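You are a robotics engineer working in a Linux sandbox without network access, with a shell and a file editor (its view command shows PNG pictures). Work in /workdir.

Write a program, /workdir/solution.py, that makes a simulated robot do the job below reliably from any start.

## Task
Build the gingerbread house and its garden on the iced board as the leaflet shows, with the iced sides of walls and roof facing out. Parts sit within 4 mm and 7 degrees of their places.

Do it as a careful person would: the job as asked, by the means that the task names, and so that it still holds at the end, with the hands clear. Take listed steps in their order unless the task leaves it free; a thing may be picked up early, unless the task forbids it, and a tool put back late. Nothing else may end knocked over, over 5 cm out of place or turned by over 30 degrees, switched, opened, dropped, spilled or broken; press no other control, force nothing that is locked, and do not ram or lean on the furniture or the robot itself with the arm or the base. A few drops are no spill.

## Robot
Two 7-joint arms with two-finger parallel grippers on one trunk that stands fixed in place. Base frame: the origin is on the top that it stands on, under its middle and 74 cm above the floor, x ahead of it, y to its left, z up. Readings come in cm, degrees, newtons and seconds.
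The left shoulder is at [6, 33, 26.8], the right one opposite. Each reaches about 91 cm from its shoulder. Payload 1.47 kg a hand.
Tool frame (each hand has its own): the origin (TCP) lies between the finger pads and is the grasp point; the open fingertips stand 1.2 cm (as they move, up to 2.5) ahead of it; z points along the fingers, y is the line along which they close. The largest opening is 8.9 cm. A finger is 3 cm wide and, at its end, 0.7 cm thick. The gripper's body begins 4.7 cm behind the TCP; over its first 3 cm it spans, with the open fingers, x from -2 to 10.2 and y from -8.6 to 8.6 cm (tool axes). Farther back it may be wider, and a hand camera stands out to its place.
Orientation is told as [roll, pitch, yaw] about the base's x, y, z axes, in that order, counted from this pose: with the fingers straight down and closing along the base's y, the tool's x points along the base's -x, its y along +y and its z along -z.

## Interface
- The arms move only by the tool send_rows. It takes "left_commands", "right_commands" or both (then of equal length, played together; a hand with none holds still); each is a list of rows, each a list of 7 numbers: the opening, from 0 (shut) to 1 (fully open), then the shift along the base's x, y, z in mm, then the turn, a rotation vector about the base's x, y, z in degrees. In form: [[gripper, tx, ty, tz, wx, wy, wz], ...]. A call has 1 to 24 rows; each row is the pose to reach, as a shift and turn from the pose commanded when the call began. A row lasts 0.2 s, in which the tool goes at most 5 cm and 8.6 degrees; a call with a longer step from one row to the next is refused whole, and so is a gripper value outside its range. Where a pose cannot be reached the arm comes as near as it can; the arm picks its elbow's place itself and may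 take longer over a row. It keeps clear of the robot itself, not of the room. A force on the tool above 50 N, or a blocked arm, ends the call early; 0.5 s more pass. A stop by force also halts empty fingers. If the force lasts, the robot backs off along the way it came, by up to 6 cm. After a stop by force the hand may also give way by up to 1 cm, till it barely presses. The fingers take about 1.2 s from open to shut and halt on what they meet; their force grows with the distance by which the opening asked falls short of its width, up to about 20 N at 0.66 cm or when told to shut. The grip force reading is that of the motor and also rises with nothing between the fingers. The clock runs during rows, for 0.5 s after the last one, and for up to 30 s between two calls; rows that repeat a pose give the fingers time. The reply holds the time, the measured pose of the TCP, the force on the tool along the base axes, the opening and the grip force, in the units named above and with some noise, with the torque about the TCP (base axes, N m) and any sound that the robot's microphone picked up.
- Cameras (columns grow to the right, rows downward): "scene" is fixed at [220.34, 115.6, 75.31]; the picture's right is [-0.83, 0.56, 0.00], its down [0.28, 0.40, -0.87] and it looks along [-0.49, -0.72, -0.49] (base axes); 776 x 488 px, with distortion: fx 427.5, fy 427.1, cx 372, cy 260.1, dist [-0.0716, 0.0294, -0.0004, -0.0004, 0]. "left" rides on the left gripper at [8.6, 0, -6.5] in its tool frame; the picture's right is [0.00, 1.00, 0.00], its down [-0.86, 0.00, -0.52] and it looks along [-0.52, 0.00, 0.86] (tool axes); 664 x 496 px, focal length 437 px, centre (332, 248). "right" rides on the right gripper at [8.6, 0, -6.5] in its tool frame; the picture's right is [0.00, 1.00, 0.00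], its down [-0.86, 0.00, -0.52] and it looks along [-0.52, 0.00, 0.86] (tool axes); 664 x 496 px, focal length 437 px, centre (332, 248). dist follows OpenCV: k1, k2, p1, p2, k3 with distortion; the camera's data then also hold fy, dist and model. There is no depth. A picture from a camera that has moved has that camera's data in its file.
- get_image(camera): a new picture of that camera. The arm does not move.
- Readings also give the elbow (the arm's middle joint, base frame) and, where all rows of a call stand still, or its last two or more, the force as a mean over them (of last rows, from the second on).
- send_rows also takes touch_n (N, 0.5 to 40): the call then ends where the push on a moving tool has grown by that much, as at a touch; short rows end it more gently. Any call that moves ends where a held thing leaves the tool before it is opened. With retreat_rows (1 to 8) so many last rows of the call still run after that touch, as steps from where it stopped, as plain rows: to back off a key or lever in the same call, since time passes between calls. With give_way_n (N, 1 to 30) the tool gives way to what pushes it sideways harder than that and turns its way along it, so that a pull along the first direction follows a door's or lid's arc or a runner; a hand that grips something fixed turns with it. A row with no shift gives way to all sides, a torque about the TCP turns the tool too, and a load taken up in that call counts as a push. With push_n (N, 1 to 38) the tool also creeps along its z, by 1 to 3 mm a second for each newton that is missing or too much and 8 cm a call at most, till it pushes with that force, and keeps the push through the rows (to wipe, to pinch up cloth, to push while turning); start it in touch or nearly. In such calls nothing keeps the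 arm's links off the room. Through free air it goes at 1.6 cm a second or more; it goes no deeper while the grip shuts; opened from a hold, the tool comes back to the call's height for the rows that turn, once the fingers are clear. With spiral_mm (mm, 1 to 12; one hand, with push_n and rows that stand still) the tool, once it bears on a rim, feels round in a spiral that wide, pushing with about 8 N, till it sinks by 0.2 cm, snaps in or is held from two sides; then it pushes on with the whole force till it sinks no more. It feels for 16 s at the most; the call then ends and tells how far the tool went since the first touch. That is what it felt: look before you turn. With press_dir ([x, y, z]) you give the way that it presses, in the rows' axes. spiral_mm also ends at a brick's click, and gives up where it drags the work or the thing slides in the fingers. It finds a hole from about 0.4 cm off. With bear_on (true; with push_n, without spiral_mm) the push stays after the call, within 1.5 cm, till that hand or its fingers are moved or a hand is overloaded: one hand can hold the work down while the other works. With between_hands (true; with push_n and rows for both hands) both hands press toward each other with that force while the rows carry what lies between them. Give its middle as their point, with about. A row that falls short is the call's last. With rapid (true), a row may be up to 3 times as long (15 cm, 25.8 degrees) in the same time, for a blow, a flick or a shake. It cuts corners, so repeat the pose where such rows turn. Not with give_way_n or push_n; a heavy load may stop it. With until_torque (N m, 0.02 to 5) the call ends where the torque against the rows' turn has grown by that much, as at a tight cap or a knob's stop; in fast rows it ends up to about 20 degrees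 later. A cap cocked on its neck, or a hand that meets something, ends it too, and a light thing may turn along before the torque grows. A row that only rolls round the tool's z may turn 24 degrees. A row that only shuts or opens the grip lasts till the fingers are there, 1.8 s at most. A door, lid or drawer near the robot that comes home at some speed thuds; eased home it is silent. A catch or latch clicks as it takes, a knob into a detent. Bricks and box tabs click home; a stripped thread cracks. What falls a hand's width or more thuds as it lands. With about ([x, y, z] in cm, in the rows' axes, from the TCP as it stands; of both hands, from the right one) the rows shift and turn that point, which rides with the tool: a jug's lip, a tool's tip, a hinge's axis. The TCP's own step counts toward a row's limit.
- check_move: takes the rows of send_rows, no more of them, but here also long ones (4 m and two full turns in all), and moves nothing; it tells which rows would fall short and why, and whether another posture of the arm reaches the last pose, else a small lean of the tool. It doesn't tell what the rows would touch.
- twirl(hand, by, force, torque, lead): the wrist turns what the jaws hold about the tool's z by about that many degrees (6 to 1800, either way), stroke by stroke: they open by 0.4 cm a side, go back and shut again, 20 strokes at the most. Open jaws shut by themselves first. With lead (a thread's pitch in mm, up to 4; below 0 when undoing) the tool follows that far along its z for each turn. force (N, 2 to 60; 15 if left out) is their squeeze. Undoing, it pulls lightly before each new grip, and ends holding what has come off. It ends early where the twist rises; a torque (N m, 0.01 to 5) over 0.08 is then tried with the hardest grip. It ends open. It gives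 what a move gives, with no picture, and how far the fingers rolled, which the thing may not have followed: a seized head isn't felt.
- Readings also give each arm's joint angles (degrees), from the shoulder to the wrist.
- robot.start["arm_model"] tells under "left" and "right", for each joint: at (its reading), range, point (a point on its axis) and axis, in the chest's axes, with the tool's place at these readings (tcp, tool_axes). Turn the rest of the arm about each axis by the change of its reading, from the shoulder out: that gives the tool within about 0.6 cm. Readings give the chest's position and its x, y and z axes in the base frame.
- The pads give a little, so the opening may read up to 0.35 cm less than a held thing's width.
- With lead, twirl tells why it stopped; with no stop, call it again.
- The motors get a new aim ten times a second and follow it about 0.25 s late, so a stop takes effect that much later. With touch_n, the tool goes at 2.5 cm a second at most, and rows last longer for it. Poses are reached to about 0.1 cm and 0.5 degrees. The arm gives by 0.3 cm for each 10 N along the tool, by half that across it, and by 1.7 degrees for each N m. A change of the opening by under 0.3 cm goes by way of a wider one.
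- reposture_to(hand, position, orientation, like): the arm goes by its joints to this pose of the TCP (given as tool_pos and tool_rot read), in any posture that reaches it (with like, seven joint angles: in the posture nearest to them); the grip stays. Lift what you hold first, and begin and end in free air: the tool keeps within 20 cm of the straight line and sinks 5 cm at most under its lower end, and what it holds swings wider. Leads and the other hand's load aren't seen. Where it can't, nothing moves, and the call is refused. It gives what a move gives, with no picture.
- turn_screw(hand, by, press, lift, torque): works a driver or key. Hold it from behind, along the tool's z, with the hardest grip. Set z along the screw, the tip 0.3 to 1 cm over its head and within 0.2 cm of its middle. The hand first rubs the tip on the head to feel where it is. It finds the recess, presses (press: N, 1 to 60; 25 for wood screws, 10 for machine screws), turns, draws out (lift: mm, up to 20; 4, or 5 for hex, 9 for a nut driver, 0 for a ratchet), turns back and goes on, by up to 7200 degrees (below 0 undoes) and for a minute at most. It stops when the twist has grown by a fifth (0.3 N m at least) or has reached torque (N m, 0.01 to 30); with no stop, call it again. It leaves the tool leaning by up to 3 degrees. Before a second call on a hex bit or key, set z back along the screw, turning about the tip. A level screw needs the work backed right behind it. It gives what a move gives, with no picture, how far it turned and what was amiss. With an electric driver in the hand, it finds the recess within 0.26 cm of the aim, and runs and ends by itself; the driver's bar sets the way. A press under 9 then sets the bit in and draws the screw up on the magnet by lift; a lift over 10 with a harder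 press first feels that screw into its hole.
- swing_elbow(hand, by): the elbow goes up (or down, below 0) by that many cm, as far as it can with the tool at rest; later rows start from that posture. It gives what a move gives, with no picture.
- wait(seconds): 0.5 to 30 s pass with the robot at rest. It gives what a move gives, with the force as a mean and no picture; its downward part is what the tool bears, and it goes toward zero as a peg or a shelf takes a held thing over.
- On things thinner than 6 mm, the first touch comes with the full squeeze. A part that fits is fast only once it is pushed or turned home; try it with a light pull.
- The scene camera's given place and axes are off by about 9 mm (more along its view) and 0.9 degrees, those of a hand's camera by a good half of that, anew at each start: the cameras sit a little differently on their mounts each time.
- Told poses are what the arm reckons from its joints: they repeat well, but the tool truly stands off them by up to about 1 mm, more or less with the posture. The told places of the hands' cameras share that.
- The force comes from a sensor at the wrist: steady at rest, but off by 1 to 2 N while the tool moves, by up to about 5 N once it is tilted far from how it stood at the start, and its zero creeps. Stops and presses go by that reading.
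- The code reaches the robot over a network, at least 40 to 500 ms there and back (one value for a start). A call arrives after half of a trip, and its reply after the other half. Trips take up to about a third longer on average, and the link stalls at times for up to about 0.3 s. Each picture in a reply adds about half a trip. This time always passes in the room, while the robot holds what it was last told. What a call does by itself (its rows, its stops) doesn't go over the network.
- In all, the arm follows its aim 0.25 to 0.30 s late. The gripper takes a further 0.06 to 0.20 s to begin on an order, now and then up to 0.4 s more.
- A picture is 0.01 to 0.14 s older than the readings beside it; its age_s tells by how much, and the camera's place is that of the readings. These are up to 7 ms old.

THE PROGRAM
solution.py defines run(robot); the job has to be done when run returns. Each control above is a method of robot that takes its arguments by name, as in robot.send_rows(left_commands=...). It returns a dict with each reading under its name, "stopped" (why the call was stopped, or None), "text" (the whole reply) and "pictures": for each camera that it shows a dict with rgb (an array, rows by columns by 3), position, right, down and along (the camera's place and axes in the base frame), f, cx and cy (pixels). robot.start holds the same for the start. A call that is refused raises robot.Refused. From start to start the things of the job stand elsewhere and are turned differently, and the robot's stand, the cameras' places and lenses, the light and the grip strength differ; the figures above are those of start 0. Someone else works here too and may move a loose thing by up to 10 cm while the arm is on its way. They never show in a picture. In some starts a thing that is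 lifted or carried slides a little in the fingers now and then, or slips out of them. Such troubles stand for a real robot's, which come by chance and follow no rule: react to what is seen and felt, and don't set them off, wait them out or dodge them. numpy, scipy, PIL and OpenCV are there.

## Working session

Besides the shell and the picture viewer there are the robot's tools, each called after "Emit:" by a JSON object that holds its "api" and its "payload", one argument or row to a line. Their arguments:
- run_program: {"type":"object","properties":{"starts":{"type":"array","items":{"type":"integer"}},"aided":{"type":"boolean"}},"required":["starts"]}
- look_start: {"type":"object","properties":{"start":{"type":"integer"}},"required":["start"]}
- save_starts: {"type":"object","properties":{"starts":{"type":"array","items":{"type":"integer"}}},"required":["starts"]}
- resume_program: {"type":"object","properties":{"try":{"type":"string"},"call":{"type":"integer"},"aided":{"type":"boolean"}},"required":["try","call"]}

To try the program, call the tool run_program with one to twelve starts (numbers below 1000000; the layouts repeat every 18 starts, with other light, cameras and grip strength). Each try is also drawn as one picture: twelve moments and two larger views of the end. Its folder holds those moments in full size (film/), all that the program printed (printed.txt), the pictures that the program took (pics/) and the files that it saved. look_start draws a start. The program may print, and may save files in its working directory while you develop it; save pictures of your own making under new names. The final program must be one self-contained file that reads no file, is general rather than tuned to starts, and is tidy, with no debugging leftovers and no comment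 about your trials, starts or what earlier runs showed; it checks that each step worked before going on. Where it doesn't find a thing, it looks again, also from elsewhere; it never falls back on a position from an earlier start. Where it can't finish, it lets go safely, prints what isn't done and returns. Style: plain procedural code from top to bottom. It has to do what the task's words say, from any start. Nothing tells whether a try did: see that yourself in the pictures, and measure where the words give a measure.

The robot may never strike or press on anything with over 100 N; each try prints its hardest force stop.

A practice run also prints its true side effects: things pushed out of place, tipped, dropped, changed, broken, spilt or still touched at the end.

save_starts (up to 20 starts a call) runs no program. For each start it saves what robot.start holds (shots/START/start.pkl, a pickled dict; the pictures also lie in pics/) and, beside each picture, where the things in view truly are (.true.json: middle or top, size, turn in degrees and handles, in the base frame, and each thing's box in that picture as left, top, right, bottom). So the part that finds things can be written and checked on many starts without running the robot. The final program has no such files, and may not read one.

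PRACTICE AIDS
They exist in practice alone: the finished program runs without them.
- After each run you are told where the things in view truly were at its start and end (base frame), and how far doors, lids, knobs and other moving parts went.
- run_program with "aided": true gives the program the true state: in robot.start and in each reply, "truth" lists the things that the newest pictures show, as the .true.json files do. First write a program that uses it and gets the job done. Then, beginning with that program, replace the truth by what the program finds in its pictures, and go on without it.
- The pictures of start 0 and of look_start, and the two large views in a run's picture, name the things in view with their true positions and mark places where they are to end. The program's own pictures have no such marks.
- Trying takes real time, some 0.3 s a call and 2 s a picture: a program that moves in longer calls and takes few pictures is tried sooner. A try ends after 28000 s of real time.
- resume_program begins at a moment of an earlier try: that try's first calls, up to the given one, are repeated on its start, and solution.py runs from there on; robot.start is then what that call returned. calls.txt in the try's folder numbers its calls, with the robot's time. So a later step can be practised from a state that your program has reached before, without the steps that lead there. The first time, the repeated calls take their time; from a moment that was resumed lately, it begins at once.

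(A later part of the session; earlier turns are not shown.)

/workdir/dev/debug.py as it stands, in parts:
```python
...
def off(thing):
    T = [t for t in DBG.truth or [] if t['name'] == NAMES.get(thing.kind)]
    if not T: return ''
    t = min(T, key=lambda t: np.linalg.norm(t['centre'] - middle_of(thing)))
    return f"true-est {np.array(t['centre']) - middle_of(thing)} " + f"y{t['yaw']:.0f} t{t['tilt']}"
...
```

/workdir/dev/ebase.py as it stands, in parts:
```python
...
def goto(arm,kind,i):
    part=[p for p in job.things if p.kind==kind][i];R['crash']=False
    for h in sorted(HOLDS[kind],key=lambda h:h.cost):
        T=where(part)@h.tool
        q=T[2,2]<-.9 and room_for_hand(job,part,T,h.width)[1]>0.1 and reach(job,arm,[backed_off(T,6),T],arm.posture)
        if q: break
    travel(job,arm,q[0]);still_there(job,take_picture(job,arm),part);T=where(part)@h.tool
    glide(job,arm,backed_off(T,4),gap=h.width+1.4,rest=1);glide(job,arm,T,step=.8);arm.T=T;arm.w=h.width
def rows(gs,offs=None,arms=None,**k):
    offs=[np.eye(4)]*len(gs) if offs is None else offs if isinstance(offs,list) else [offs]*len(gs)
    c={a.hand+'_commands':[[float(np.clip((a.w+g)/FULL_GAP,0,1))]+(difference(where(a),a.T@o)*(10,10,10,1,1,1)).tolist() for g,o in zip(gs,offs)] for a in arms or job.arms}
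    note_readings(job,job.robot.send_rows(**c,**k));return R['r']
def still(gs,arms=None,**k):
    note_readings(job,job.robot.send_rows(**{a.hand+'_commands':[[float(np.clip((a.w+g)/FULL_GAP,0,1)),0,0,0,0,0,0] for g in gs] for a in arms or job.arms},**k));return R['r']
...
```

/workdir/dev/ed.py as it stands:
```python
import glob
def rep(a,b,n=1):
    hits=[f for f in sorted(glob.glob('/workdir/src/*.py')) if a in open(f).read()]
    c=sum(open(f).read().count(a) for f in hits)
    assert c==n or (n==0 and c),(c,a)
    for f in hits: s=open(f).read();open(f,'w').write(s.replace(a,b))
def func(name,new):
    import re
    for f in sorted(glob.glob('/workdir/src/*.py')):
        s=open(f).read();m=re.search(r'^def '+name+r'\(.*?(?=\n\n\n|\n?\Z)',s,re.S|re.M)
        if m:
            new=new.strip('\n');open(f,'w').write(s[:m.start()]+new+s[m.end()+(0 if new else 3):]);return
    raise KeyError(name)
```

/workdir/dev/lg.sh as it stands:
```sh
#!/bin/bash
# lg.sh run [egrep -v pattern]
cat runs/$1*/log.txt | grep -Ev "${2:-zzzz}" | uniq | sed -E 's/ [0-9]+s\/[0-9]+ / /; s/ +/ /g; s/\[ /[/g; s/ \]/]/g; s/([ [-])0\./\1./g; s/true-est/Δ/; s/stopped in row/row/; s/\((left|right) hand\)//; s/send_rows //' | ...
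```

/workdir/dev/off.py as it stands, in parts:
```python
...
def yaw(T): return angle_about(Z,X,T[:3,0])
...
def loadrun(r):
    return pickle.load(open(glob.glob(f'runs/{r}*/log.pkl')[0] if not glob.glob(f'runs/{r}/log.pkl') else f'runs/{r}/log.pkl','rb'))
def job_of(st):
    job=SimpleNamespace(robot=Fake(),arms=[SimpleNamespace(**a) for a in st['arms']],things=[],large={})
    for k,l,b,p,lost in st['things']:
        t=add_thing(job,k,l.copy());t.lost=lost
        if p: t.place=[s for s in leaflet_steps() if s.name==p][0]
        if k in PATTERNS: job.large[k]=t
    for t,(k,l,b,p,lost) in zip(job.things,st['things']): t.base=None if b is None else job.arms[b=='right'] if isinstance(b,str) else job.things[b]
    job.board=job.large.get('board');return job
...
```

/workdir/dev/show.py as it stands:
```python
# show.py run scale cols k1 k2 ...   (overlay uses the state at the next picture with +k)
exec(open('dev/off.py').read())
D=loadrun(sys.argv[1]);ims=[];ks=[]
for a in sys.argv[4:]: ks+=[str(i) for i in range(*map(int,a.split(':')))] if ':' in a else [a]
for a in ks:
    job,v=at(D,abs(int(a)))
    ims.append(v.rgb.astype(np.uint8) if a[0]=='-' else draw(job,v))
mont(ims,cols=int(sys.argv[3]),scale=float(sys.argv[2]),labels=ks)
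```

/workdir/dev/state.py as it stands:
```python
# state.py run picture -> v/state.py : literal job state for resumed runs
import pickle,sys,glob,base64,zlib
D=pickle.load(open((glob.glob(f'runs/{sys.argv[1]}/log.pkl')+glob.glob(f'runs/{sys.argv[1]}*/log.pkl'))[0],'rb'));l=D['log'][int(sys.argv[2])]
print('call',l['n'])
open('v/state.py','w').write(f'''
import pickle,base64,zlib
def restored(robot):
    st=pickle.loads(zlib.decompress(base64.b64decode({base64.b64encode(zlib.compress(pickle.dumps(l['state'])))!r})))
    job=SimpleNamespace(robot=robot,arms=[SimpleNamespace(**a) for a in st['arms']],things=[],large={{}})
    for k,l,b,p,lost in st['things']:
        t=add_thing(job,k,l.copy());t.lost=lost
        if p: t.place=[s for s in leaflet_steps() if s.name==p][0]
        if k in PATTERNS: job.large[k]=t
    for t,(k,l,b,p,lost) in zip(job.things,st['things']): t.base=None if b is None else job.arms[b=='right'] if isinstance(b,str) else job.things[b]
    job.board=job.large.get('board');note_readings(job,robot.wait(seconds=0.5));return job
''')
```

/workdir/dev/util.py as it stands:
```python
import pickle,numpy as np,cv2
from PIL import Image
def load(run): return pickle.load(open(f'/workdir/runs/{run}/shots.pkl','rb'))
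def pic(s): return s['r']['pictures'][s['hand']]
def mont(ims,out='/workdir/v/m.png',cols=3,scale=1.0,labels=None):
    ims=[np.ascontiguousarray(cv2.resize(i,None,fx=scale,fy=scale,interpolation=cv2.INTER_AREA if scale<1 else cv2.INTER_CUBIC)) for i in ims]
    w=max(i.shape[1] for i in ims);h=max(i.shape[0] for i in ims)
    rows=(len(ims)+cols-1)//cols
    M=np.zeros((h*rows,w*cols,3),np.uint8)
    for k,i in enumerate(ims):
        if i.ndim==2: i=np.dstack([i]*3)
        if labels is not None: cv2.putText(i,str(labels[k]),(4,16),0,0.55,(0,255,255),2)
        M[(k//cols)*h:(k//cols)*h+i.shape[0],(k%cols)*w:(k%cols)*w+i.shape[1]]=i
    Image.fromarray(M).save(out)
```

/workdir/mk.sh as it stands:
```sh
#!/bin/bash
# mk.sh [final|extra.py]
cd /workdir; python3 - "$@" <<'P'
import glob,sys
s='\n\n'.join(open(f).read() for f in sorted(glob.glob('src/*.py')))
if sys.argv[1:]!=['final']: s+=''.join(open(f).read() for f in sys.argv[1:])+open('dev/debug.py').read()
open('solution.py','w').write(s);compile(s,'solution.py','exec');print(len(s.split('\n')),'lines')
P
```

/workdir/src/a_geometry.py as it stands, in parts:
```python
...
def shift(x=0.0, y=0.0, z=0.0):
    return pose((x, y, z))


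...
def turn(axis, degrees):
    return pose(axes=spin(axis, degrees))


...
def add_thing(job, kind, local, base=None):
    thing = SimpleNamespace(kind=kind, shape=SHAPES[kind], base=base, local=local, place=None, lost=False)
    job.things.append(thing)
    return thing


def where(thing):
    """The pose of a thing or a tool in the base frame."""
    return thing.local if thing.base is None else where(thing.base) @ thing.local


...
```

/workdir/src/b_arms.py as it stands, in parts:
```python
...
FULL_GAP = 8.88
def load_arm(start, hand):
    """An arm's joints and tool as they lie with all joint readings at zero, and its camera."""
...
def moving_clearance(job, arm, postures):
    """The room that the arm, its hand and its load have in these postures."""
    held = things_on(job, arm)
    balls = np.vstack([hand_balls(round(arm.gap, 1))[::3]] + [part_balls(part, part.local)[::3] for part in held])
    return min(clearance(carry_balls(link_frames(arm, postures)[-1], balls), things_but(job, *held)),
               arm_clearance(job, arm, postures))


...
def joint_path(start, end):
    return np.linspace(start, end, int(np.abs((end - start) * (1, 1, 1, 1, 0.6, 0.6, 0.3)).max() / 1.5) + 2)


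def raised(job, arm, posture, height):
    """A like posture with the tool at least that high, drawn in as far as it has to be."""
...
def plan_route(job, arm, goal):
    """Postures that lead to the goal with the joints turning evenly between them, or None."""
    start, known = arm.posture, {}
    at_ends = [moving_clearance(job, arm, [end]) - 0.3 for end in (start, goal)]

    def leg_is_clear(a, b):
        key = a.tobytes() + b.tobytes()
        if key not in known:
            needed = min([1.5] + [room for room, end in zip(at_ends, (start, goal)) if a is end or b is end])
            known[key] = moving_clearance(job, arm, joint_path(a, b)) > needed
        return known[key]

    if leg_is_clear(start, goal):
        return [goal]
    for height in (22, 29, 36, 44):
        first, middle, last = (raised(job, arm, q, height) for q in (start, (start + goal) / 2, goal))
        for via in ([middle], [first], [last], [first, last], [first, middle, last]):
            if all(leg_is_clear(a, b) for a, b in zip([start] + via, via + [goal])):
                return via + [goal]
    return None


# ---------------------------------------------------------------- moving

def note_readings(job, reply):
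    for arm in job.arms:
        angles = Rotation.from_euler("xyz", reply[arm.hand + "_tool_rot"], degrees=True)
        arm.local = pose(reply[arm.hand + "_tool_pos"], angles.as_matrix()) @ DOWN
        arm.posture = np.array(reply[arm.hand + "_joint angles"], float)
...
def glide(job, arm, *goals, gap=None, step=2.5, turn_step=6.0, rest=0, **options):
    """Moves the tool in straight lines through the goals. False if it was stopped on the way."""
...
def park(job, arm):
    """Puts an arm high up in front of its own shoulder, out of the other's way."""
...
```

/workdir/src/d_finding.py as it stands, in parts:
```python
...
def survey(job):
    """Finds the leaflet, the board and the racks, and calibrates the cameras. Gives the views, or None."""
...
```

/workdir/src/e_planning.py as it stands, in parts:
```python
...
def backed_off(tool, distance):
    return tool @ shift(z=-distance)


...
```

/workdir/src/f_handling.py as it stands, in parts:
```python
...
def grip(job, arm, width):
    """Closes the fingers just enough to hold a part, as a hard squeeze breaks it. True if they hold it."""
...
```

```bash
cd /workdir && python3 dev/state.py 013_start1 15 && ./mk.sh v/state.py dev/ebase.py dev/e4.py
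```

```text
call 39
1630 lines
```

Emit:
{"api": "resume_program", "payload": {
  "try": "013_start1",
  "call": 37
}}

```text
start 1: the program ran to its end; ended at 822 s after 474 calls; force stops 0; side effects: gh front is still touched; gh door is still touched; picture: runs/015_start1/film.png
truly, at the start (base frame, cm): iced board middle [43.0, 2.0, 0.9], turned 90.0 degrees; gable with doorway middle [42.0, -34.9, 6.2], turned 85.0 degrees; gable with window middle [34.5, -34.2, 6.2], turned 85.0 degrees; red door cookie middle [45.0, 34.5, 3.2], turned 90.0 degrees; chimney cookie middle [44.9, 47.7, 2.1], turned 137.0 degrees; side wall cookie middle [49.9, -35.6, 3.8], turned 85.0 degrees; roof cookie middle [43.3, -20.9, 4.4], turned 85.0 degrees; tree cookie with a foot middle [44.5, 21.5, 3.6], turned 90.0 degrees; tree cookie with a tip middle [38.5, 21.5, 3.8], turned 90.0 degrees; candy cane middle [30.1, 43.3, 0.5], turned -156.0 degrees; side wall cookie middle [51.3, -21.7, 3.8], turned 85.0 degrees; roof cookie middle [35.8, -20.2, 4.4], turned 85.0 degrees; tree cookie with a foot middle [44.5, 28.0, 3.6], turned 90.0 degrees; tree cookie with a tip middle [38.5, 28.0, 3.8], turned 90.0 degrees; candy cane middle [48.8, 54.8, 0.5], turned -89.0 degrees; gumdrop middle [53.5, 28.0, 3.3], turned 90.0 degrees
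truly, at the end (base frame, cm): iced board middle [43.0, 2.0, 0.9], turned 90.0 degrees; gable with doorway middle [41.9, -35.0, 6.2], turned 84.0 degrees; gable with window middle [34.5, -34.2, 6.2], turned 85.0 degrees; red door cookie middle [45.0, 34.4, 3.2], turned 90.0 degrees; chimney cookie middle [44.9, 47.7, 2.1], turned 137.0 degrees; side wall cookie middle [49.9, -35.6, 3.8], turned 85.0 degrees; roof cookie middle [43.3, -20.9, 4.4], turned 85.0 degrees; tree cookie with a foot middle [44.5, 21.5, 3.6], turned 90.0 degrees; candy cane middle [30.1, 43.3, 0.5], turned -156.0 degrees; side wall cookie middle [51.3, -21.7, 3.8], turned 85.0 degrees; roof cookie middle [35.8, -20.2, 4.4], turned 85.0 degrees; tree cookie with a foot middle [44.5, 28.0, 3.6], turned 90.0 degrees; tree cookie with a tip middle [38.5, 28.0, 3.8], turned 90.0 degrees; candy cane middle [48.8, 54.8, 0.5], turned -89.0 degrees; gumdrop middle [53.5, 28.0, 3.3], turned 90.0 degrees; gumdrop middle [53.5, 22.0, 3.3], turned 90.0 degrees
[474 822s/1535 p1] END
```

```bash
cd /workdir; cat $(ls -d runs/* | tail -1)/grip.txt
```

```text
base       L 4 19 18 18 18 18 18 19 18 18  R 6 18 19 19 18 18 18 17 18 18
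ramp35     L 19 3 4 4 4 5 4 3 18 4  R 18 5 5 4 4 3 5 4 5 4
slow       L 3 3 3 2 4 5 4 0 3 4  R 2 4 4 4 18 18 14 18 18 3
2st-03     L 18 18 18 19 8 19 18 18 18 8  R 19 8 8 8 18 18 18 18 18 19
2st+13     L 5 5 4 18 5 4 4 5 4 18  R 4 6 5 5 3 4 5 4 4 6
touch      L 3 19 19 5 3 18 19 18 19 5  R 18 3 4 3 18 18 3 3 18 19
give       L 18 6 5 19 18 6 5 6 5 3  R 5 19 18 18 5 5 18 18 5 6
y+         L 6 3 3 6 5 3 3 3 3 18  R 3 5 5 5 3 3 5 5 3 18
y-         L 3 18 19 3 3 18 18 18 17 5  R 19 19 18 18 18 19 18 18 18 5
shallow    L 18 5 5 19 19 5 4 5 5 19  R 5 5 5 5 5 5 5 5 5 19
deep       L 5 18 18 4 5 18 18 18 19 4  R 18 18 19 18 18 19 18 19 18 5
x          L 3 5 5 3 18 5 5 5 5 3  R 5 4 6 5 5 6 5 5 6 3
yaw        L 18 3 3 18 5 3 3 3 2 19  R 4 4 4 4 4 4 4 4 4 15
tilt       L 5 18 18 6 3 17 17 16 17 6  R 6 5 7 6 6 7 6 6 7 5
s09        L 2 1 1 3 1 1 1 0 1 3  R 1 1 1 1 1 2 2 2 1 1
s105       L 2 2 2 2 2 2 2 2 2 3  R 2 2 2 2 2 2 2 3 2 2
s07        L 2 2 2 2 2 3 2 2 2 3  R 2 3 2 3 2 2 2 2 3 2
```

```bash
cd /workdir && python3 dev/show.py 013_start5 0.5 3 0:9 && cat > dev/t10.py <<'E'
exec(open('dev/off.py').read())
D=loadrun('013_start5');job=job_of(D['end']);l,r=job.arms
for t in job.things: print(t.kind,where(t)[:3,3],yaw(where(t)))
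print(l.posture,r.posture,where(l)[:3,3],where(r)[:3,3],l.swing,r.swing)
g=np.array([31.92,8.49,14.89,113.41,-2.55,58.41,-132.])
print([round(moving_clearance(job,l,[q]),1) for q in joint_path(l.posture,g)],plan_route(job,l,g))
E
python3 dev/t10.py; grep -A6 "^5\b\|== 5\b" v/summ.txt | head -12; cat runs/013_start5/calls.txt | tr '\n' ';'
```

```text
trunk [0. 0. 0.] 0.0
leaflet [27.6 -2.4  0. ] 92.0
board [40.8 -3.2  0. ] 92.0
house rack [ 46.  -33.2   0. ] 88.0
garden rack [46.8 26.4  0. ] 92.0
[ 62.6 -55.   22.4 129.7 -12.2  96.   74.9] [ 31.5 -49.8 -38.3 117.5 -29.3 103.4  86.9] [11.98 11.93 42.02] [ 30.01 -51.94  38.8 ] -165 0
[3.0, 3.0, np.float64(2.7), np.float64(1.9), np.float64(1.1), np.float64(0.4), np.float64(-0.4), np.float64(-1.0), np.float64(-0.9), np.float64(-0.8), np.float64(-0.6), np.float64(0.2), np.float64(1.1), np.float64(0.4), np.float64(-0.0), np.float64(0.2), np.float64(0.4), np.float64(0.6), np.float64(0.9), np.float64(1.5), np.float64(2.4), 3.0, 3.0, 3.0, 3.0, 3.0, 3.0, 3.0, 3.0, 3.0, 3.0, 3.0, 3.0, 3.0, 3.0, 3.0, 3.0, 3.0, 3.0, 3.0, 3.0, 3.0, 3.0, 3.0] None
== 5 [46.47, 43.84, 27.5] [0.1, 0.0, -0.1] [49.57, 2.05, 31.4] [0.0, 0.0, 0.0] [0.0, 0.01, 26.8] [215.23 166.29  61.46] (488, 776, 3) 436.6 (496, 664, 3) 436.6 [6.0, 33.0, 0.0]
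    iced board [40.5, -3.1, 0.9] [26.0, 20.0, 1.8] 90.0 0 [0.0, 1.8] {}
    gable with doorway [44.1, -40.2, 6.2] [14.2, 0.7, 11.2] 87.0 0 [0.6, 11.8] {}
    gable with window [36.6, -39.8, 6.2] [14.2, 0.7, 11.2] 87.0 0 [0.6, 11.8] {}
    red door cookie [45.0, 29.5, 3.2] [2.6, 0.7, 5.2] 90.0 0 [0.6, 5.8] {}
    chimney cookie [42.6, 45.7, 2.1] [3.8, 2.6, 4.1] -32.0 0 [0.0, 4.1] {}
    side wall cookie [52.1, -40.7, 3.8] [6.8, 0.7, 6.4] 87.0 0 [0.6, 7.0] {}
1 1.1 s send_rows;2 4.4 s reposture_to;3 4.5 s get_image;4 5.5 s send_rows;5 9.9 s reposture_to;6 10.1 s get_image;7 13.1 s reposture_to;8 15.2 s reposture_to;9 17.7 s reposture_to;10 17.9 s get_image;11 20.3 s reposture_to;12 20.4 s get_image;13 23.0 s reposture_to;14 23.1 s get_image;15 25.3 s reposture_to;16 28.0 s reposture_to;17 28.2 s get_image;18 29.9 s reposture_to;19 30.1 s get_image;20 33.4 s reposture_to;21 33.5 s get_image;22 35.9 s reposture_to;23 36.0 s get_image;
```

View /workdir/v/m.png

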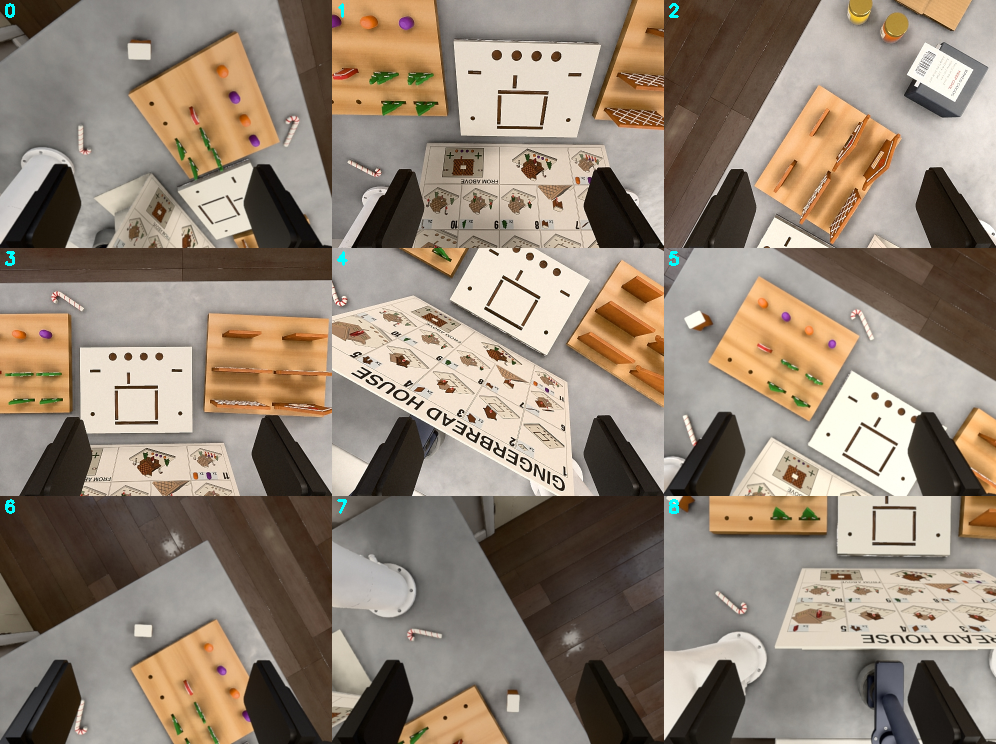

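```bash
cd /workdir; ls runs | tail -4
```

```text
013_start5
013_start9
014_start1
015_start1
```

```bash
cd /workdir
python3 - <<'P'
exec(open('/workdir/dev/ed.py').read())
rep('''        for via in ([middle], [first], [last], [first, last], [first, middle, last]):
            if all(leg_is_clear(a, b) for a, b in zip([start] + via, via + [goal])):
                return via + [goal]
    return None''','''        for via in ([middle], [first], [last], [first, last], [first, middle, last]):
            if all(leg_is_clear(a, b) for a, b in zip([start] + via, via + [goal])):
                return via + [goal]
    first, last = (raised(job, arm, end, 29) for end in (start, goal))
    before, after = [first] * bool(leg_is_clear(start, first)), [last] * bool(leg_is_clear(last, goal))
    random = np.random.default_rng(0)
    for spread in np.linspace(3, 25, 40):
        aside = start + (goal - start) * np.round(random.uniform(size=7) * 2) / 2 + random.normal(size=7) * spread
        via = before + [np.clip(aside, arm.limits[:, 0] + 8, arm.limits[:, 1] - 8)] + after
        if all(leg_is_clear(a, b) for a, b in zip([start] + via, via + [goal])):
            return via + [goal]
    return None''')
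P
python3 dev/t10.py | tail -1 | cut -c500-
cat > dev/e5.py <<'E'
def run(robot):
    global job,left,right,R
    job = SimpleNamespace(robot=robot, arms=[load_arm(robot.start, hand) for hand in ("left", "right")], things=[], large={})
    note_readings(job, robot.start); add_thing(job, "trunk", np.eye(4)); survey(job)
    left,right=job.arms;R={};sr=robot.send_rows
    def s2(**k):
        r=sr(**k);R['r']=r;R['crash']=R.get('crash') or 'crash' in r['text'];return r
    robot.send_rows=s2
    rg=np.random.default_rng(int(abs(robot.start['left_tool_pos'][0]*100)));out=[]
    for n,(lk,rk) in enumerate(((('door',0),('front gable',0)),(('tree foot',1),('wall',0)),(('tree tip',1),('roof',0)),(('purple gumdrop',1),('back gable',0)))):
        for a in job.arms: park(job,a)
        goto(left,*lk);goto(right,*rk)
        for k in range(28):
            s=(0,.02,.035,.05,.065,.08,.095)[k%7];p=rg.choice([.35,1.4])
            still([1.4]);o=shift(y=rg.uniform(-.08,.08))@turn(Z,rg.uniform(-.6,.6))
            rows([p]*2,o);still([-s]*3);a=[(x.gap,x.squeeze) for x in job.arms];f0=[R['r'][x.hand+'_wrist_force'][2] for x in job.arms]
            note_readings(job,robot.send_rows(**{x.hand+'_commands':[[(x.w-s)/FULL_GAP,0,0,z,0,0,0] for z in (2,5,5,2,0)] for x in job.arms}))
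            out.append((n,s,p,*a[0],left.squeeze,*a[1],right.squeeze,R['crash']))
            np.savetxt('grip.txt',out,fmt='%.3f')
        still([1.4])
        for a in job.arms: a.asked_gap=a.w+1.4;glide(job,a,backed_off(where(a),8))
E
./mk.sh dev/ebase.py dev/e5.py
```

```text
56,  95.77,  74.  ]), array([ 50.02, -26.36,  -1.54, 128.76, -14.32,  67.74,  72.4 ]), array([  19.19,    5.11,   28.22,  101.34,   -2.5 ,   74.17, -132.  ]), array([  31.92,    8.49,   14.89,  113.41,   -2.55,   58.41, -132.  ])]
1625 lines
```

Emit:
{"api": "run_program", "payload": {
  "starts": [4,5,9,12],
  "aided": true
}}

```text
start 4: the program ran to its end; ended at 864 s after 542 calls; force stops 0; side effects: gh tree a1 broken; gh tree b1 broken; picture: runs/016_start4/film.png
truly, at the start (base frame, cm): iced board middle [45.7, -6.3, 0.9], turned 91.0 degrees; gable with doorway middle [44.7, -42.4, 6.2], turned 91.0 degrees; gable with window middle [37.2, -42.5, 6.2], turned 91.0 degrees; red door cookie middle [45.0, 29.5, 3.2], turned 90.0 degrees; chimney cookie middle [61.5, 20.8, 2.1], turned -110.0 degrees; side wall cookie middle [52.7, -42.2, 3.8], turned 91.0 degrees; roof cookie middle [44.4, -28.4, 4.4], turned 91.0 degrees; tree cookie with a foot middle [44.5, 16.5, 3.6], turned 90.0 degrees; tree cookie with a tip middle [38.5, 16.5, 3.8], turned 90.0 degrees; candy cane middle [27.6, 46.4, 0.5], turned 27.0 degrees; side wall cookie middle [52.4, -28.2, 3.8], turned 91.0 degrees; roof cookie middle [36.9, -28.5, 4.4], turned 91.0 degrees; tree cookie with a foot middle [44.5, 23.0, 3.6], turned 90.0 degrees; tree cookie with a tip middle [38.5, 23.0, 3.8], turned 90.0 degrees; candy cane middle [31.6, 23.1, 0.5], turned 166.0 degrees; gumdrop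 middle [53.5, 23.0, 3.3], turned 90.0 degrees
truly, at the end (base frame, cm): iced board middle [45.7, -6.3, 0.9], turned 91.0 degrees; gable with doorway middle [45.1, -42.4, 6.2], turned 91.0 degrees; gable with window middle [37.2, -42.5, 6.2], turned 92.0 degrees; red door cookie middle [44.9, 29.6, 3.2], turned 90.0 degrees; chimney cookie middle [61.5, 20.8, 2.1], turned -110.0 degrees; side wall cookie middle [52.7, -42.1, 3.8], turned 92.0 degrees; roof cookie middle [44.4, -28.4, 4.4], turned 91.0 degrees; tree cookie with a foot middle [44.5, 16.5, 3.6], turned 90.0 degrees; tree cookie with a tip middle [38.5, 16.5, 3.8], turned 90.0 degrees; candy cane middle [27.6, 46.4, 0.5], turned 27.0 degrees; side wall cookie middle [52.4, -28.2, 3.8], turned 91.0 degrees; roof cookie middle [36.9, -28.5, 4.4], turned 91.0 degrees; tree cookie with a foot middle [955.0, -1215.0, -6071.0], turned 90.0 degrees; tree cookie with a tip middle [955.0, -1315.0, -6070.8], turned 90.0 degrees; candy cane middle [31.6, 23.1, 0.5], turned 166.0 degrees; gumdrop middle [53.5, 23.0, 3.3], turned 90.0 degrees
[542 864s/1208 p22] END

start 5: the program ran to its end; ended at 831 s after 540 calls; force stops 0; side effects: gh tree a1 broken; picture: runs/016_start5/film.png
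truly, at the start (base frame, cm): iced board middle [40.5, -3.1, 0.9], turned 90.0 degrees; gable with doorway middle [44.1, -40.2, 6.2], turned 87.0 degrees; gable with window middle [36.6, -39.8, 6.2], turned 87.0 degrees; red door cookie middle [45.0, 29.5, 3.2], turned 90.0 degrees; chimney cookie middle [42.6, 45.7, 2.1], turned -32.0 degrees; side wall cookie middle [52.1, -40.7, 3.8], turned 87.0 degrees; roof cookie middle [44.9, -26.3, 4.4], turned 87.0 degrees; tree cookie with a foot middle [44.5, 16.5, 3.6], turned 90.0 degrees; tree cookie with a tip middle [38.5, 16.5, 3.8], turned 90.0 degrees; candy cane middle [19.6, 34.8, 0.5], turned -42.0 degrees; side wall cookie middle [52.9, -26.7, 3.8], turned 87.0 degrees; roof cookie middle [37.4, -25.8, 4.4], turned 87.0 degrees; tree cookie with a foot middle [44.5, 23.0, 3.6], turned 90.0 degrees; tree cookie with a tip middle [38.5, 23.0, 3.8], turned 90.0 degrees; candy cane middle [61.2, 13.3, 0.5], turned 145.0 degrees; gumdrop middle [53.5, 23.0, 3.3], turned 90.0 degrees
truly, at the end (base frame, cm): iced board middle [40.5, -3.1, 0.9], turned 90.0 degrees; gable with doorway middle [44.1, -40.2, 6.2], turned 86.0 degrees; gable with window middle [36.6, -39.8, 6.2], turned 86.0 degrees; red door cookie middle [45.0, 29.6, 3.2], turned 89.0 degrees; chimney cookie middle [42.6, 45.7, 2.1], turned -32.0 degrees; side wall cookie middle [52.1, -40.8, 3.8], turned 86.0 degrees; roof cookie middle [44.9, -26.2, 4.4], turned 87.0 degrees; tree cookie with a foot middle [44.5, 16.4, 3.6], turned 89.0 degrees; tree cookie with a tip middle [38.5, 16.5, 3.8], turned 90.0 degrees; candy cane middle [19.6, 34.8, 0.5], turned -42.0 degrees; side wall cookie middle [52.9, -26.7, 3.8], turned 87.0 degrees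; roof cookie middle [37.4, -25.8, 4.4], turned 87.0 degrees; tree cookie with a foot middle [954.7, -1215.2, -6071.0], turned 91.0 degrees; tree cookie with a tip middle [38.5, 23.0, 3.8], turned 91.0 degrees; candy cane middle [61.2, 13.3, 0.5], turned 145.0 degrees; gumdrop middle [53.5, 23.0, 3.3], turned 90.0 degrees
[540 831s/1170 p22] END

start 9: the program ran to its end; ended at 932 s after 536 calls; force stops 0; side effects: gh tree a1 broken; gh tree b1 broken; picture: runs/016_start9/film.png
truly, at the start (base frame, cm): iced board middle [43.5, 0.4, 0.9], turned 91.0 degrees; gable with doorway middle [44.9, -42.2, 6.2], turned 99.0 degrees; gable with window middle [37.5, -43.4, 6.2], turned 99.0 degrees; red door cookie middle [44.7, 35.4, 3.2], turned 93.0 degrees; chimney cookie middle [43.0, 47.7, 2.1], turned -62.0 degrees; side wall cookie middle [52.8, -40.9, 3.8], turned 99.0 degrees; roof cookie middle [42.7, -28.4, 4.4], turned 99.0 degrees; tree cookie with a foot middle [44.8, 22.4, 3.6], turned 93.0 degrees; tree cookie with a tip middle [38.8, 22.1, 3.8], turned 93.0 degrees; candy cane middle [58.0, 11.9, 0.5], turned 170.0 degrees; side wall cookie middle [50.5, -27.1, 3.8], turned 99.0 degrees; roof cookie middle [35.3, -29.6, 4.4], turned 99.0 degrees; tree cookie with a foot middle [44.5, 28.9, 3.6], turned 93.0 degrees; tree cookie with a tip middle [38.5, 28.6, 3.8], turned 93.0 degrees; candy cane middle [22.6, 30.1, 0.5], turned -62.0 degrees; gumdrop middle [53.5, 29.3, 3.3], turned 93.0 degrees
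truly, at the end (base frame, cm): iced board middle [43.5, 0.4, 0.9], turned 91.0 degrees; gable with doorway middle [45.0, -42.2, 6.2], turned 100.0 degrees; gable with window middle [37.5, -43.4, 6.2], turned 99.0 degrees; red door cookie middle [44.7, 35.5, 3.2], turned 93.0 degrees; chimney cookie middle [43.0, 47.7, 2.1], turned -62.0 degrees; side wall cookie middle [52.8, -41.0, 3.8], turned 99.0 degrees; roof cookie middle [42.6, -28.5, 4.4], turned 99.0 degrees; tree cookie with a foot middle [44.8, 22.4, 3.6], turned 93.0 degrees; tree cookie with a tip middle [38.8, 22.1, 3.8], turned 93.0 degrees; candy cane middle [58.0, 11.9, 0.5], turned 170.0 degrees; side wall cookie middle [50.5, -27.1, 3.8], turned 99.0 degrees; roof cookie middle [35.3, -29.6, 4.4], turned 99.0 degrees; tree cookie with a foot middle [954.8, -1215.2, -6071.0], turned 93.0 degrees; tree cookie with a tip middle [954.8, -1315.2, -6070.8], turned 93.0 degrees; candy cane middle [22.6, 30.1, 0.5], turned -62.0 degrees; gumdrop middle [53.5, 29.3, 3.3], turned 93.0 degrees
[536 932s/1273 p22] END

start 12: the program ran to its end; ended at 791 s after 536 calls; force stops 0; side effects: gh front broken; gh tree a1 broken; picture: runs/016_start12/film.png
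truly, at the start (base frame, cm): iced board middle [42.1, -6.2, 0.9], turned 97.0 degrees; gable with doorway middle [41.3, -44.1, 6.2], turned 81.0 degrees; gable with window middle [33.9, -42.9, 6.2], turned 81.0 degrees; red door cookie middle [45.0, 29.5, 3.2], turned 90.0 degrees; chimney cookie middle [17.2, 42.2, 2.1], turned 23.0 degrees; side wall cookie middle [49.2, -45.3, 3.8], turned 81.0 degrees; roof cookie middle [43.4, -30.2, 4.4], turned 81.0 degrees; tree cookie with a foot middle [44.5, 16.5, 3.6], turned 90.0 degrees; tree cookie with a tip middle [38.5, 16.5, 3.8], turned 90.0 degrees; candy cane middle [29.8, 38.5, 0.5], turned 78.0 degrees; side wall cookie middle [51.3, -31.5, 3.8], turned 81.0 degrees; roof cookie middle [36.0, -29.1, 4.4], turned 81.0 degrees; tree cookie with a foot middle [44.5, 23.0, 3.6], turned 90.0 degrees; tree cookie with a tip middle [38.5, 23.0, 3.8], turned 90.0 degrees; candy cane middle [25.2, 43.9, 0.5], turned 48.0 degrees; gumdrop middle [53.5, 23.0, 3.3], turned 90.0 degrees
truly, at the end (base frame, cm): iced board middle [42.1, -6.2, 0.9], turned 97.0 degrees; gable with doorway middle [954.9, -215.2, -6068.4], turned 80.0 degrees; gable with window middle [33.9, -42.9, 6.2], turned 82.0 degrees; red door cookie middle [44.9, 29.5, 3.2], turned 90.0 degrees; chimney cookie middle [17.2, 42.2, 2.1], turned 23.0 degrees; side wall cookie middle [49.1, -45.3, 3.8], turned 81.0 degrees; roof cookie middle [43.4, -30.3, 4.4], turned 81.0 degrees; tree cookie with a foot middle [44.5, 16.5, 3.6], turned 90.0 degrees; candy cane middle [29.8, 38.5, 0.5], turned 78.0 degrees; side wall cookie middle [51.3, -31.5, 3.8], turned 81.0 degrees; roof cookie middle [36.0, -29.1, 4.4], turned 81.0 degrees; tree cookie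 with a foot middle [954.7, -1215.2, -6071.0], turned 90.0 degrees; tree cookie with a tip middle [38.5, 22.9, 3.8], turned 90.0 degrees; candy cane middle [25.2, 43.9, 0.5], turned 48.0 degrees; gumdrop middle [53.5, 23.0, 3.3], turned 90.0 degrees; gumdrop middle [53.5, 17.0, 3.3], turned 90.0 degrees
[536 791s/1165 p22] END
```

```bash
cd /workdir; python3 - <<'P'
import numpy as np
for s in (4,5,9,12):
    d=np.loadtxt(f'runs/016_start{s}/grip.txt');print('start',s)
    for n,(a,b) in enumerate((('door','fgable'),('foot','wall'),('tip','roof'),('gum','bgable'))):
        e=d[d[:,0]==n];c=np.argmax(e[:,9]>0) if e[:,9].any() else 99
        for name,o in((a,3),(b,6)):
            t=''
            for k,r in enumerate(e):
                t+=f'{r[o+1]:.1f}'+(f'>{r[o+2]:.1f}' if abs(r[o+2]-r[o+1])>1.1 else '')+('!' if k==c else '')+(' | ' if k%7==6 else ' ')
                if k>=c and name in('foot','tip') :t+=f' gap {r[o]} p{r[2]}';break
            print(f'{name:6s}',t.replace('0.','.'), sorted(set(e[:min(c,99)+1,o].tolist())))
P
```

```text
start 4
door   .4 1.4 1.9 2.8 .6 2.7 3.0 | 2.0 2.9 3.4 3.0 3.1 2.3 3.0 | .0 .1 .0 .6 2.2 2.9 2.4 | .0 .4 1.8 2.7 3.4 3.2 3.6 |  [0.67, 0.73, 0.76]
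fgable 1.0 .1 1.2 3.0 .8 .7 2.2 | .5 2.2 1.2 3.0 3.0 3.3 3.1 | .1 .1 1.0 2.4 3.1 3.3 3.4 | .0 2.4 3.5 .8 .4 2.4 3.0 |  [0.67, 0.73, 0.76]
foot   1.4 .1 .2 3.5 .3 .1 5.2 | .1 .2 .0 .1 28.4>14.8!  gap 1.15 p.35 [0.59, 0.64, 1.15]
wall   .0 .1 1.7 3.3 2.8 3.0 3.2 | .2 .0 2.7 3.1 .7! 2.4 2.8 | .0 .0 2.4 2.9 .3 2.6 2.8 | .0 .0 .3 1.7 3.2 3.0 3.1 |  [0.73, 0.76]
tip    .0 2.5 .3 .0 .1 1.4 .8 | .1 .1 3.2 .5 3.6 .4 5.5 | .0 .1 2.6 .2 .0 3.8 18.1! |  gap 1.2 p1.4 [0.59, 0.64, 1.2]
roof   .1 1.5 2.9 3.2 3.3 2.1 2.6 | 2.3 2.5 3.3 3.1 .9 2.1 2.9 | .1 .1 .1 2.0 .6 3.0 3.4! | .1 1.2 2.1 2.3 .8 2.2 2.9 |  [0.67, 0.73, 0.76]
gum    .1 .1 .1 1.7 .8 2.2 2.9 | .5 .1 .1 .1 2.0 .4 2.6 | .0 .3 .4 .1 .0 1.2 .6 | .1 .1 .0 .0 1.1 .2 .0 |  [1.71, 1.76, 1.79, 1.85]
bgable 1.0 1.5 2.8 3.0 3.4 3.1 3.5 | .1 2.7 2.8 .3 2.5 3.0 3.3 | .0 .9 1.8 .0 .8 2.2 2.6 | .0 .0 .1 1.7 2.9 2.8 3.0 |  [0.67, 0.73, 0.76]
start 5
door   .4 2.0 2.0 .2 2.3 3.1 2.6 | 2.2 .0 3.1 3.3 3.6 3.0 2.9 | .1 1.2 2.3 3.3 3.6 2.2 3.4 | .0 .0 .0 2.4 3.0 3.7 3.1 |  [0.68, 0.72, 0.75]
fgable .1 .0 .0 1.5 2.9 2.8 3.2 | .3 .0 .2 2.3 3.1 3.7 2.3 | .1 1.3 3.0 2.9 3.2 3.3 3.1 | .0 .7 2.7 2.7 3.7 3.6 3.0 |  [0.68, 0.72, 0.75]
foot   .6 1.7 .1 24.6!  gap .68 p1.4 [0.6, 0.68]
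wall   .1 1.4 .3 1.7! 2.9 3.1 3.1 | .0 .1 2.0 2.9 3.1 3.1 2.7 | .0 .0 1.1 .9 2.6 2.5 3.1 | .0 .1 1.0 2.8 3.0 3.3 3.3 |  [0.68, 0.72, 0.75]
tip    .1 1.5 .3 4.0 .2 .1 2.6 | .2 .0 .1 2.1 .9 .2 4.6 | .2 .1 .4 .0 4.0 .0 5.0 | 1.3 .1 .0 .2 3.0 .1 5.2 |  [0.6, 0.65]
roof   .2 .0 1.4 .2 2.2 2.9 2.9 | .8 .1 1.7 2.5 3.3 2.4 2.9 | .1 .1 1.2 2.3 2.9 2.7 3.0 | 1.8 2.7 3.1 3.3 2.6 3.4 3.5 |  [0.72, 0.75]
gum    .3 .1 .7 2.1 1.1 2.5 2.5 | .7 .0 .1 .4 2.2 .8 2.4 | .5 .1 .2 1.9 1.0 2.5 2.8 | 1.1 .4 .1 1.9 .9 2.3 2.6 |  [1.8]
bgable .1 .6 .1 1.9 2.6 2.5 2.7 | .2 .0 .0 1.3 2.9 2.2 2.6 | 2.0 .8 2.7 3.2 .5 2.2 2.4 | .0 .1 .4 1.2 2.9 3.0 2.6 |  [0.68, 0.72, 0.75]
start 9
door   .0 3.1 .4 1.3 3.0 3.5 2.7 | .1 .0 .8 3.3 3.5 3.2 3.4 | .0 .2 1.0 1.8 .5 3.9 3.8 | .0 .1 1.2 .2 2.2 3.2 3.1 |  [0.69, 0.73, 0.76, 1.91]
fgable .0 .1 .0 1.4 2.4 2.8 3.1 | .2 1.1 2.7 2.9 2.9 3.2 3.3 | .1 .0 1.5 2.5 2.7 2.7 2.8 | .0 .1 1.0 2.7 .4 2.3 2.5 |  [0.69, 0.73, 0.76]
foot   1.2 .1 .1 4.1 .3 .0 2.6 | .2 .0 2.1 2.2 .0 .9 4.0 | .6 2.2 2.7 .0 .1 1.8 6.9! |  gap .73 p1.4 [0.59, 0.63, 0.73]
wall   .2 .0 .6 1.6 2.9 3.1 2.8 | .0 .1 .1 .1 2.2 2.6 3.0 | .2 1.8 2.1 .2 2.9 3.2 2.9! | .1 .6 2.2 .3 1.8 2.8 3.5 |  [0.69, 0.73, 0.76]
tip    2.0 .0 .1 3.7 .4 4.7 26.1! |  gap .63 p1.4 [0.59, 0.63]
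roof   .1 2.4 2.3 2.4 2.7 2.8 2.6! | .1 .1 .9 2.4 3.1 3.0 3.6 | .1 .3 2.1 3.0 3.3 3.3 2.8 | .0 .0 1.2 2.9 3.2 2.6 2.8 |  [0.73]
gum    .0 1.1 .6 .3 2.1 3.2>2.0 3.1 | .1 .7 .2 .2 2.1 2.5 3.2 | .7 .4 .0 1.8 .7 2.4 2.3 | .4 .1 .4 .2 2.6 3.3 2.9 |  [1.82, 1.85]
bgable 1.9 2.5 .0 .6 2.0 3.0 3.0 | 1.9 2.3 3.2 3.3 3.2 3.8 2.7 | 1.3 2.6 2.0 3.1 2.6 2.7 2.7 | .0 .0 1.3 .0 2.6 3.0 2.5 |  [0.69, 0.73, 0.76]
start 12
door   .5 1.3 .1 .1 .8 2.6 1.9 | .1 .1 .0 1.8 .2 3.1 2.7 | 1.9 2.8 3.0 3.0 3.5! 3.1 3.2 | .0 .1 .3 .1 1.8 3.4 3.2 |  [0.72, 0.75]
fgable .2 2.3 .1 .5 .5 2.5 3.1 | .2 .0 .2 2.4 .6 2.2 2.9 | .1 .1 1.8 2.8 .7! .1 .0 | .0 .1 .0 .0 .1 .0 .0 |  [0.68, 0.72, 0.75, 2.08]
foot   .1 1.3 .4 3.8 5.6!  gap .8 p1.4 [0.6, 0.68, 0.8]
wall   .0 .0 2.6 .4 2.2! 3.0 2.8 | .0 .0 .4 2.1 2.8 4.0 3.0 | .4 .3 .0 .1 2.8 3.1 2.9 | 1.1 2.0 2.5 2.8 3.6 3.0 3.2 |  [0.72]
tip    1.4 .9 .4 2.9 .2 .1 4.2 | .2 .0 1.4 .7 .0 .1 4.5 | .6 .1 1.9 .1 4.4 1.7 4.5 | .1 .5 .0 .0 .9 .1 4.6 |  [0.6, 0.65]
roof   .8 2.4 2.8 3.1 .7 2.0 3.1 | .1 .0 1.5 2.4 3.1 3.2 3.5 | .5 .5 .0 .6 2.4 2.8 2.5 | .1 .0 .6 1.8 3.0 3.1 3.4 |  [0.72, 0.75]
gum    .1 .1 .0 .0 2.0 .4 1.4 | .4 .1 .0 1.2 .1 .1 .1 | .1 .1 .1 .0 .6 .3 .0 | .0 .0 .0 .0 .0 .0 .1 |  [1.73, 1.75, 1.8, 1.85]
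bgable .2 1.1 2.4 3.1 3.0 2.8 3.0 | .1 2.4 .1 .2 2.3 2.8 3.5 | .0 2.0 3.3 3.0 3.4 3.2 2.9 | .1 .1 .3 1.7 3.2 2.9 2.9 |  [0.68, 0.72, 0.75]
```

```bash
cd /workdir && sed -n 16,22p runs/016_start12/grip.txt; for s in 4 5 9 12; do dev/lg.sh 016_start$s "fit |locate|calibrate"; done; python3 - <<'P'
import numpy as np
D=np.vstack([np.loadtxt(f'runs/016_start{s}/grip.txt') for s in (4,5,9)])
F=np.r_[D[:,[1,2,7]],D[D[:,0]==0][:,[1,2,4]]]
for p in (.35,1.4):
    print(p,[(s,len(f),round(np.mean(f>1.8),2),round(f.max(),1)) for s in np.unique(F[:,0]).tolist() for f in [F[(F[:,0]==s)&(F[:,1]==p),2]]])
P
```

```text
0.000 0.020 1.400 0.720 2.800 2.900 0.720 0.100 0.100 0.000
0.000 0.035 1.400 0.720 3.000 3.300 0.720 1.800 2.000 0.000
0.000 0.050 1.400 0.720 3.000 2.800 0.720 2.800 2.300 0.000
0.000 0.065 0.350 0.720 3.500 2.800 2.080 0.700 0.100 1.000
0.000 0.080 1.400 0.720 3.100 3.000 0.550 0.100 0.100 1.000
0.000 0.095 0.350 0.720 3.200 3.300 0.550 0.000 0.100 1.000
0.000 0.000 1.400 0.750 0.000 0.100 0.680 0.000 0.100 1.000
[224 p18] stop left [44.31, 23.11, 5.86] [.2, .1, .0] 1.15 28.40 None ['heard: crash']
[385 p20] stop left [38.38, 23.07, 8.0] [.3, .0, .1] 1.20 18.10 None ['heard: crash']
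[542 p22] END
[190 p18] stop left [44.3, 23.0, 5.93] [.2, .6, .5] .68 24.60 None ['heard: crash']
[540 p22] END
[254 p18] stop left [44.57, 29.01, 5.92] [.1, -.1, .3] .73 6.90 None ['heard: crash']
[323 p20] stop left [38.62, 28.68, 7.95] [.2, -.1, .2] .63 26.10 None ['heard: crash']
[536 p22] END
[121 p16] stop left [44.96, 29.52, 6.16] [1.1, .3, .2] .72 3.50 row 3 : the held thing left the tool ['heard: crash']
[190 p18] stop left [44.35, 23.05, 5.93] [.3, .1, .1] .80 5.60 None ['heard: crash']
[536 p22] END
0.35 [(0.0, 26, np.float64(0.23), np.float64(2.3)), (0.02, 30, np.float64(0.13), np.float64(3.1)), (0.035, 33, np.float64(0.39), np.float64(3.5)), (0.05, 32, np.float64(0.44), np.float64(3.3)), (0.065, 28, np.float64(0.54), np.float64(3.6)), (0.08, 30, np.float64(0.97), np.float64(3.9)), (0.095, 28, np.float64(1.0), np.float64(3.6))]
1.4 [(0.0, 34, np.float64(0.0), np.float64(1.0)), (0.02, 30, np.float64(0.27), np.float64(2.9)), (0.035, 27, np.float64(0.44), np.float64(3.3)), (0.05, 28, np.float64(0.82), np.float64(3.3)), (0.065, 32, np.float64(1.0), np.float64(3.7)), (0.08, 30, np.float64(1.0), np.float64(3.7)), (0.095, 32, np.float64(1.0), np.float64(3.8))]
```

```bash
cd /workdir && cat > dev/e6.py <<'E'
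def run(robot):
    T=[0]
    def go(gs,dz=0):
        r=robot.send_rows(left_commands=[[g/FULL_GAP,0,0,dz*((k+1)%2),0,0,0] for k,g in enumerate(gs)]);dt=r['time_s']-T[0];T[0]=r['time_s']
        return f"{gs[-1]:.2f}>{r['left_finger_gap']}/{dt-.2*len(gs):.1f}"+(f"F{r['left_grasp_force']}" if r['left_grasp_force']>.4 else '')
    go([2.1]);print('small steps',*[go([g]) for g in np.arange(2.05,1.5,-.05)])
    go([2.1]);print('small moving',*[go([g],1) for g in np.arange(2.05,1.5,-.05)])
    for n in (4,10,20):
        o=[]
        for e in np.arange(.5,.85,.03): go([1.2]);o.append(go(list(np.linspace(1.2,e,n+1)[1:])))
        print('ramp',n,*o)
    o=[]
    for e in np.arange(.5,.72,.01): go([2.1]);o.append(go([e]))
    print('direct',*o)
    o=[]
    for e in range(12): go([2.1]);o.append(go([.62]))
    print('same',*o)
    o=[]
    for p in np.arange(2.5,7,.25): go([p]*3);o.append(go([.62],1))
    print('caught',*o)
E
./mk.sh dev/e6.py
```

```text
1599 lines
```

Emit:
{"api": "resume_program", "payload": {
  "try": "013_start1",
  "call": 1
}}

```text
start 1: the program ran to its end; ended at 356 s after 200 calls; force stops 0; side effects: none; picture: runs/017_start1/film.png
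truly, at the start (base frame, cm): iced board middle [43.0, 2.0, 0.9], turned 90.0 degrees; gable with doorway middle [42.0, -34.9, 6.2], turned 85.0 degrees; gable with window middle [34.5, -34.2, 6.2], turned 85.0 degrees; red door cookie middle [45.0, 34.5, 3.2], turned 90.0 degrees; chimney cookie middle [44.9, 47.7, 2.1], turned 137.0 degrees; side wall cookie middle [49.9, -35.6, 3.8], turned 85.0 degrees; roof cookie middle [43.3, -20.9, 4.4], turned 85.0 degrees; tree cookie with a foot middle [44.5, 21.5, 3.6], turned 90.0 degrees; tree cookie with a tip middle [38.5, 21.5, 3.8], turned 90.0 degrees; candy cane middle [30.1, 43.3, 0.5], turned -156.0 degrees; side wall cookie middle [51.3, -21.7, 3.8], turned 85.0 degrees; roof cookie middle [35.8, -20.2, 4.4], turned 85.0 degrees; tree cookie with a foot middle [44.5, 28.0, 3.6], turned 90.0 degrees; tree cookie with a tip middle [38.5, 28.0, 3.8], turned 90.0 degrees; candy cane middle [48.8, 54.8, 0.5], turned -89.0 degrees; gumdrop middle [53.5, 28.0, 3.3], turned 90.0 degrees
truly, at the end (base frame, cm): iced board middle [43.0, 2.0, 0.9], turned 90.0 degrees; gable with doorway middle [42.0, -34.9, 6.2], turned 85.0 degrees; gable with window middle [34.5, -34.2, 6.2], turned 85.0 degrees; red door cookie middle [45.0, 34.5, 3.2], turned 90.0 degrees; chimney cookie middle [44.9, 47.7, 2.1], turned 137.0 degrees; side wall cookie middle [49.9, -35.6, 3.8], turned 85.0 degrees; roof cookie middle [43.3, -20.9, 4.4], turned 85.0 degrees; tree cookie with a foot middle [44.5, 21.5, 3.6], turned 90.0 degrees; tree cookie with a tip middle [38.5, 21.5, 3.8], turned 90.0 degrees; candy cane middle [30.1, 43.3, 0.5], turned -156.0 degrees; side wall cookie middle [51.3, -21.7, 3.8], turned 85.0 degrees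; roof cookie middle [35.8, -20.2, 4.4], turned 85.0 degrees; tree cookie with a foot middle [44.5, 28.0, 3.6], turned 90.0 degrees; tree cookie with a tip middle [38.5, 28.0, 3.8], turned 90.0 degrees; candy cane middle [48.8, 54.8, 0.5], turned -89.0 degrees; gumdrop middle [53.5, 28.0, 3.3], turned 90.0 degrees
small steps 2.05>2.04/0.7 2.00>2.04/0.7 1.95>1.96/1.2 1.90>1.96/0.7 1.85>1.84/1.3 1.80>1.84/0.7 1.75>1.72/1.3 1.70>1.72/0.7 1.65>1.72/0.7 1.60>1.6/1.2 1.55>1.6/0.7
small moving 2.05>2.12/0.8 2.00>2.0/1.2 1.95>2.0/0.7 1.90>1.88/1.2 1.85>1.88/0.7 1.80>1.88/0.7 1.75>1.72/1.3 1.70>1.72/0.7 1.65>1.72/0.7 1.60>1.6/1.3 1.55>1.6/0.7
ramp 4 0.50>0.4/1.5 0.53>0.52/1.4 0.56>0.48/1.7 0.59>0.56/1.8 0.62>0.6/1.8 0.65>0.56/1.8 0.68>0.64/1.6 0.71>0.76/1.6 0.74>0.8/1.7 0.77>2.16/1.6 0.80>0.92/1.2 0.83>1.0/1.1
ramp 10 0.50>0.4/1.9 0.53>0.52/2.0 0.56>0.64/2.1 0.59>0.6/1.7 0.62>0.72/1.3 0.65>0.64/1.4 0.68>0.76/1.3 0.71>0.8/1.1 0.74>0.84/1.5 0.77>0.84/1.0 0.80>0.88/1.1 0.83>0.92/0.9
ramp 20 0.50>0.44/1.4 0.53>0.6/1.2 0.56>0.64/1.2 0.59>0.76/1.1 0.62>0.6/0.9 0.65>0.56/1.3 0.68>0.72/1.1 0.71>0.88/1.0 0.74>0.8/0.7 0.77>0.8/1.4 0.80>1.0/0.7 0.83>1.0/1.0
direct 0.50>0.56/1.1 0.51>0.56/1.1 0.52>0.52/1.1 0.53>0.48/1.1 0.54>0.56/1.1 0.55>0.52/1.1 0.56>0.64/1.2 0.57>0.48/1.1 0.58>0.52/1.1 0.59>0.68/1.1 0.60>0.56/1.1 0.61>0.52/1.1 0.62>0.68/1.1 0.63>0.56/1.1 0.64>0.72/1.1 0.65>0.64/1.1 0.66>0.68/1.1 0.67>0.56/1.1 0.68>0.72/1.1 0.69>0.68/1.1 0.70>0.76/1.1 0.71>0.72/1.1
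same 0.62>0.6/1.1 0.62>0.64/1.2 0.62>0.68/1.1 0.62>0.56/1.1 0.62>0.56/1.1 0.62>0.52/1.2 0.62>0.64/1.1 0.62>0.68/1.1 0.62>0.6/1.1 0.62>0.56/1.1 0.62>0.56/1.1 0.62>0.72/1.1
caught 0.62>0.64/1.1 0.62>0.68/1.3 0.62>0.52/1.1 0.62>0.68/1.1 0.62>0.6/1.3 0.62>0.56/1.3 0.62>0.56/1.3 0.62>0.52/1.3 0.62>0.68/1.3 0.62>0.6/1.5 0.62>0.52/1.4 0.62>0.64/1.3 0.62>0.72/1.5 0.62>0.52/1.5 0.62>0.72/1.5 0.62>0.52/1.6 0.62>0.6/1.5 0.62>0.68/1.5
[200 356s/327 p-1] END
```

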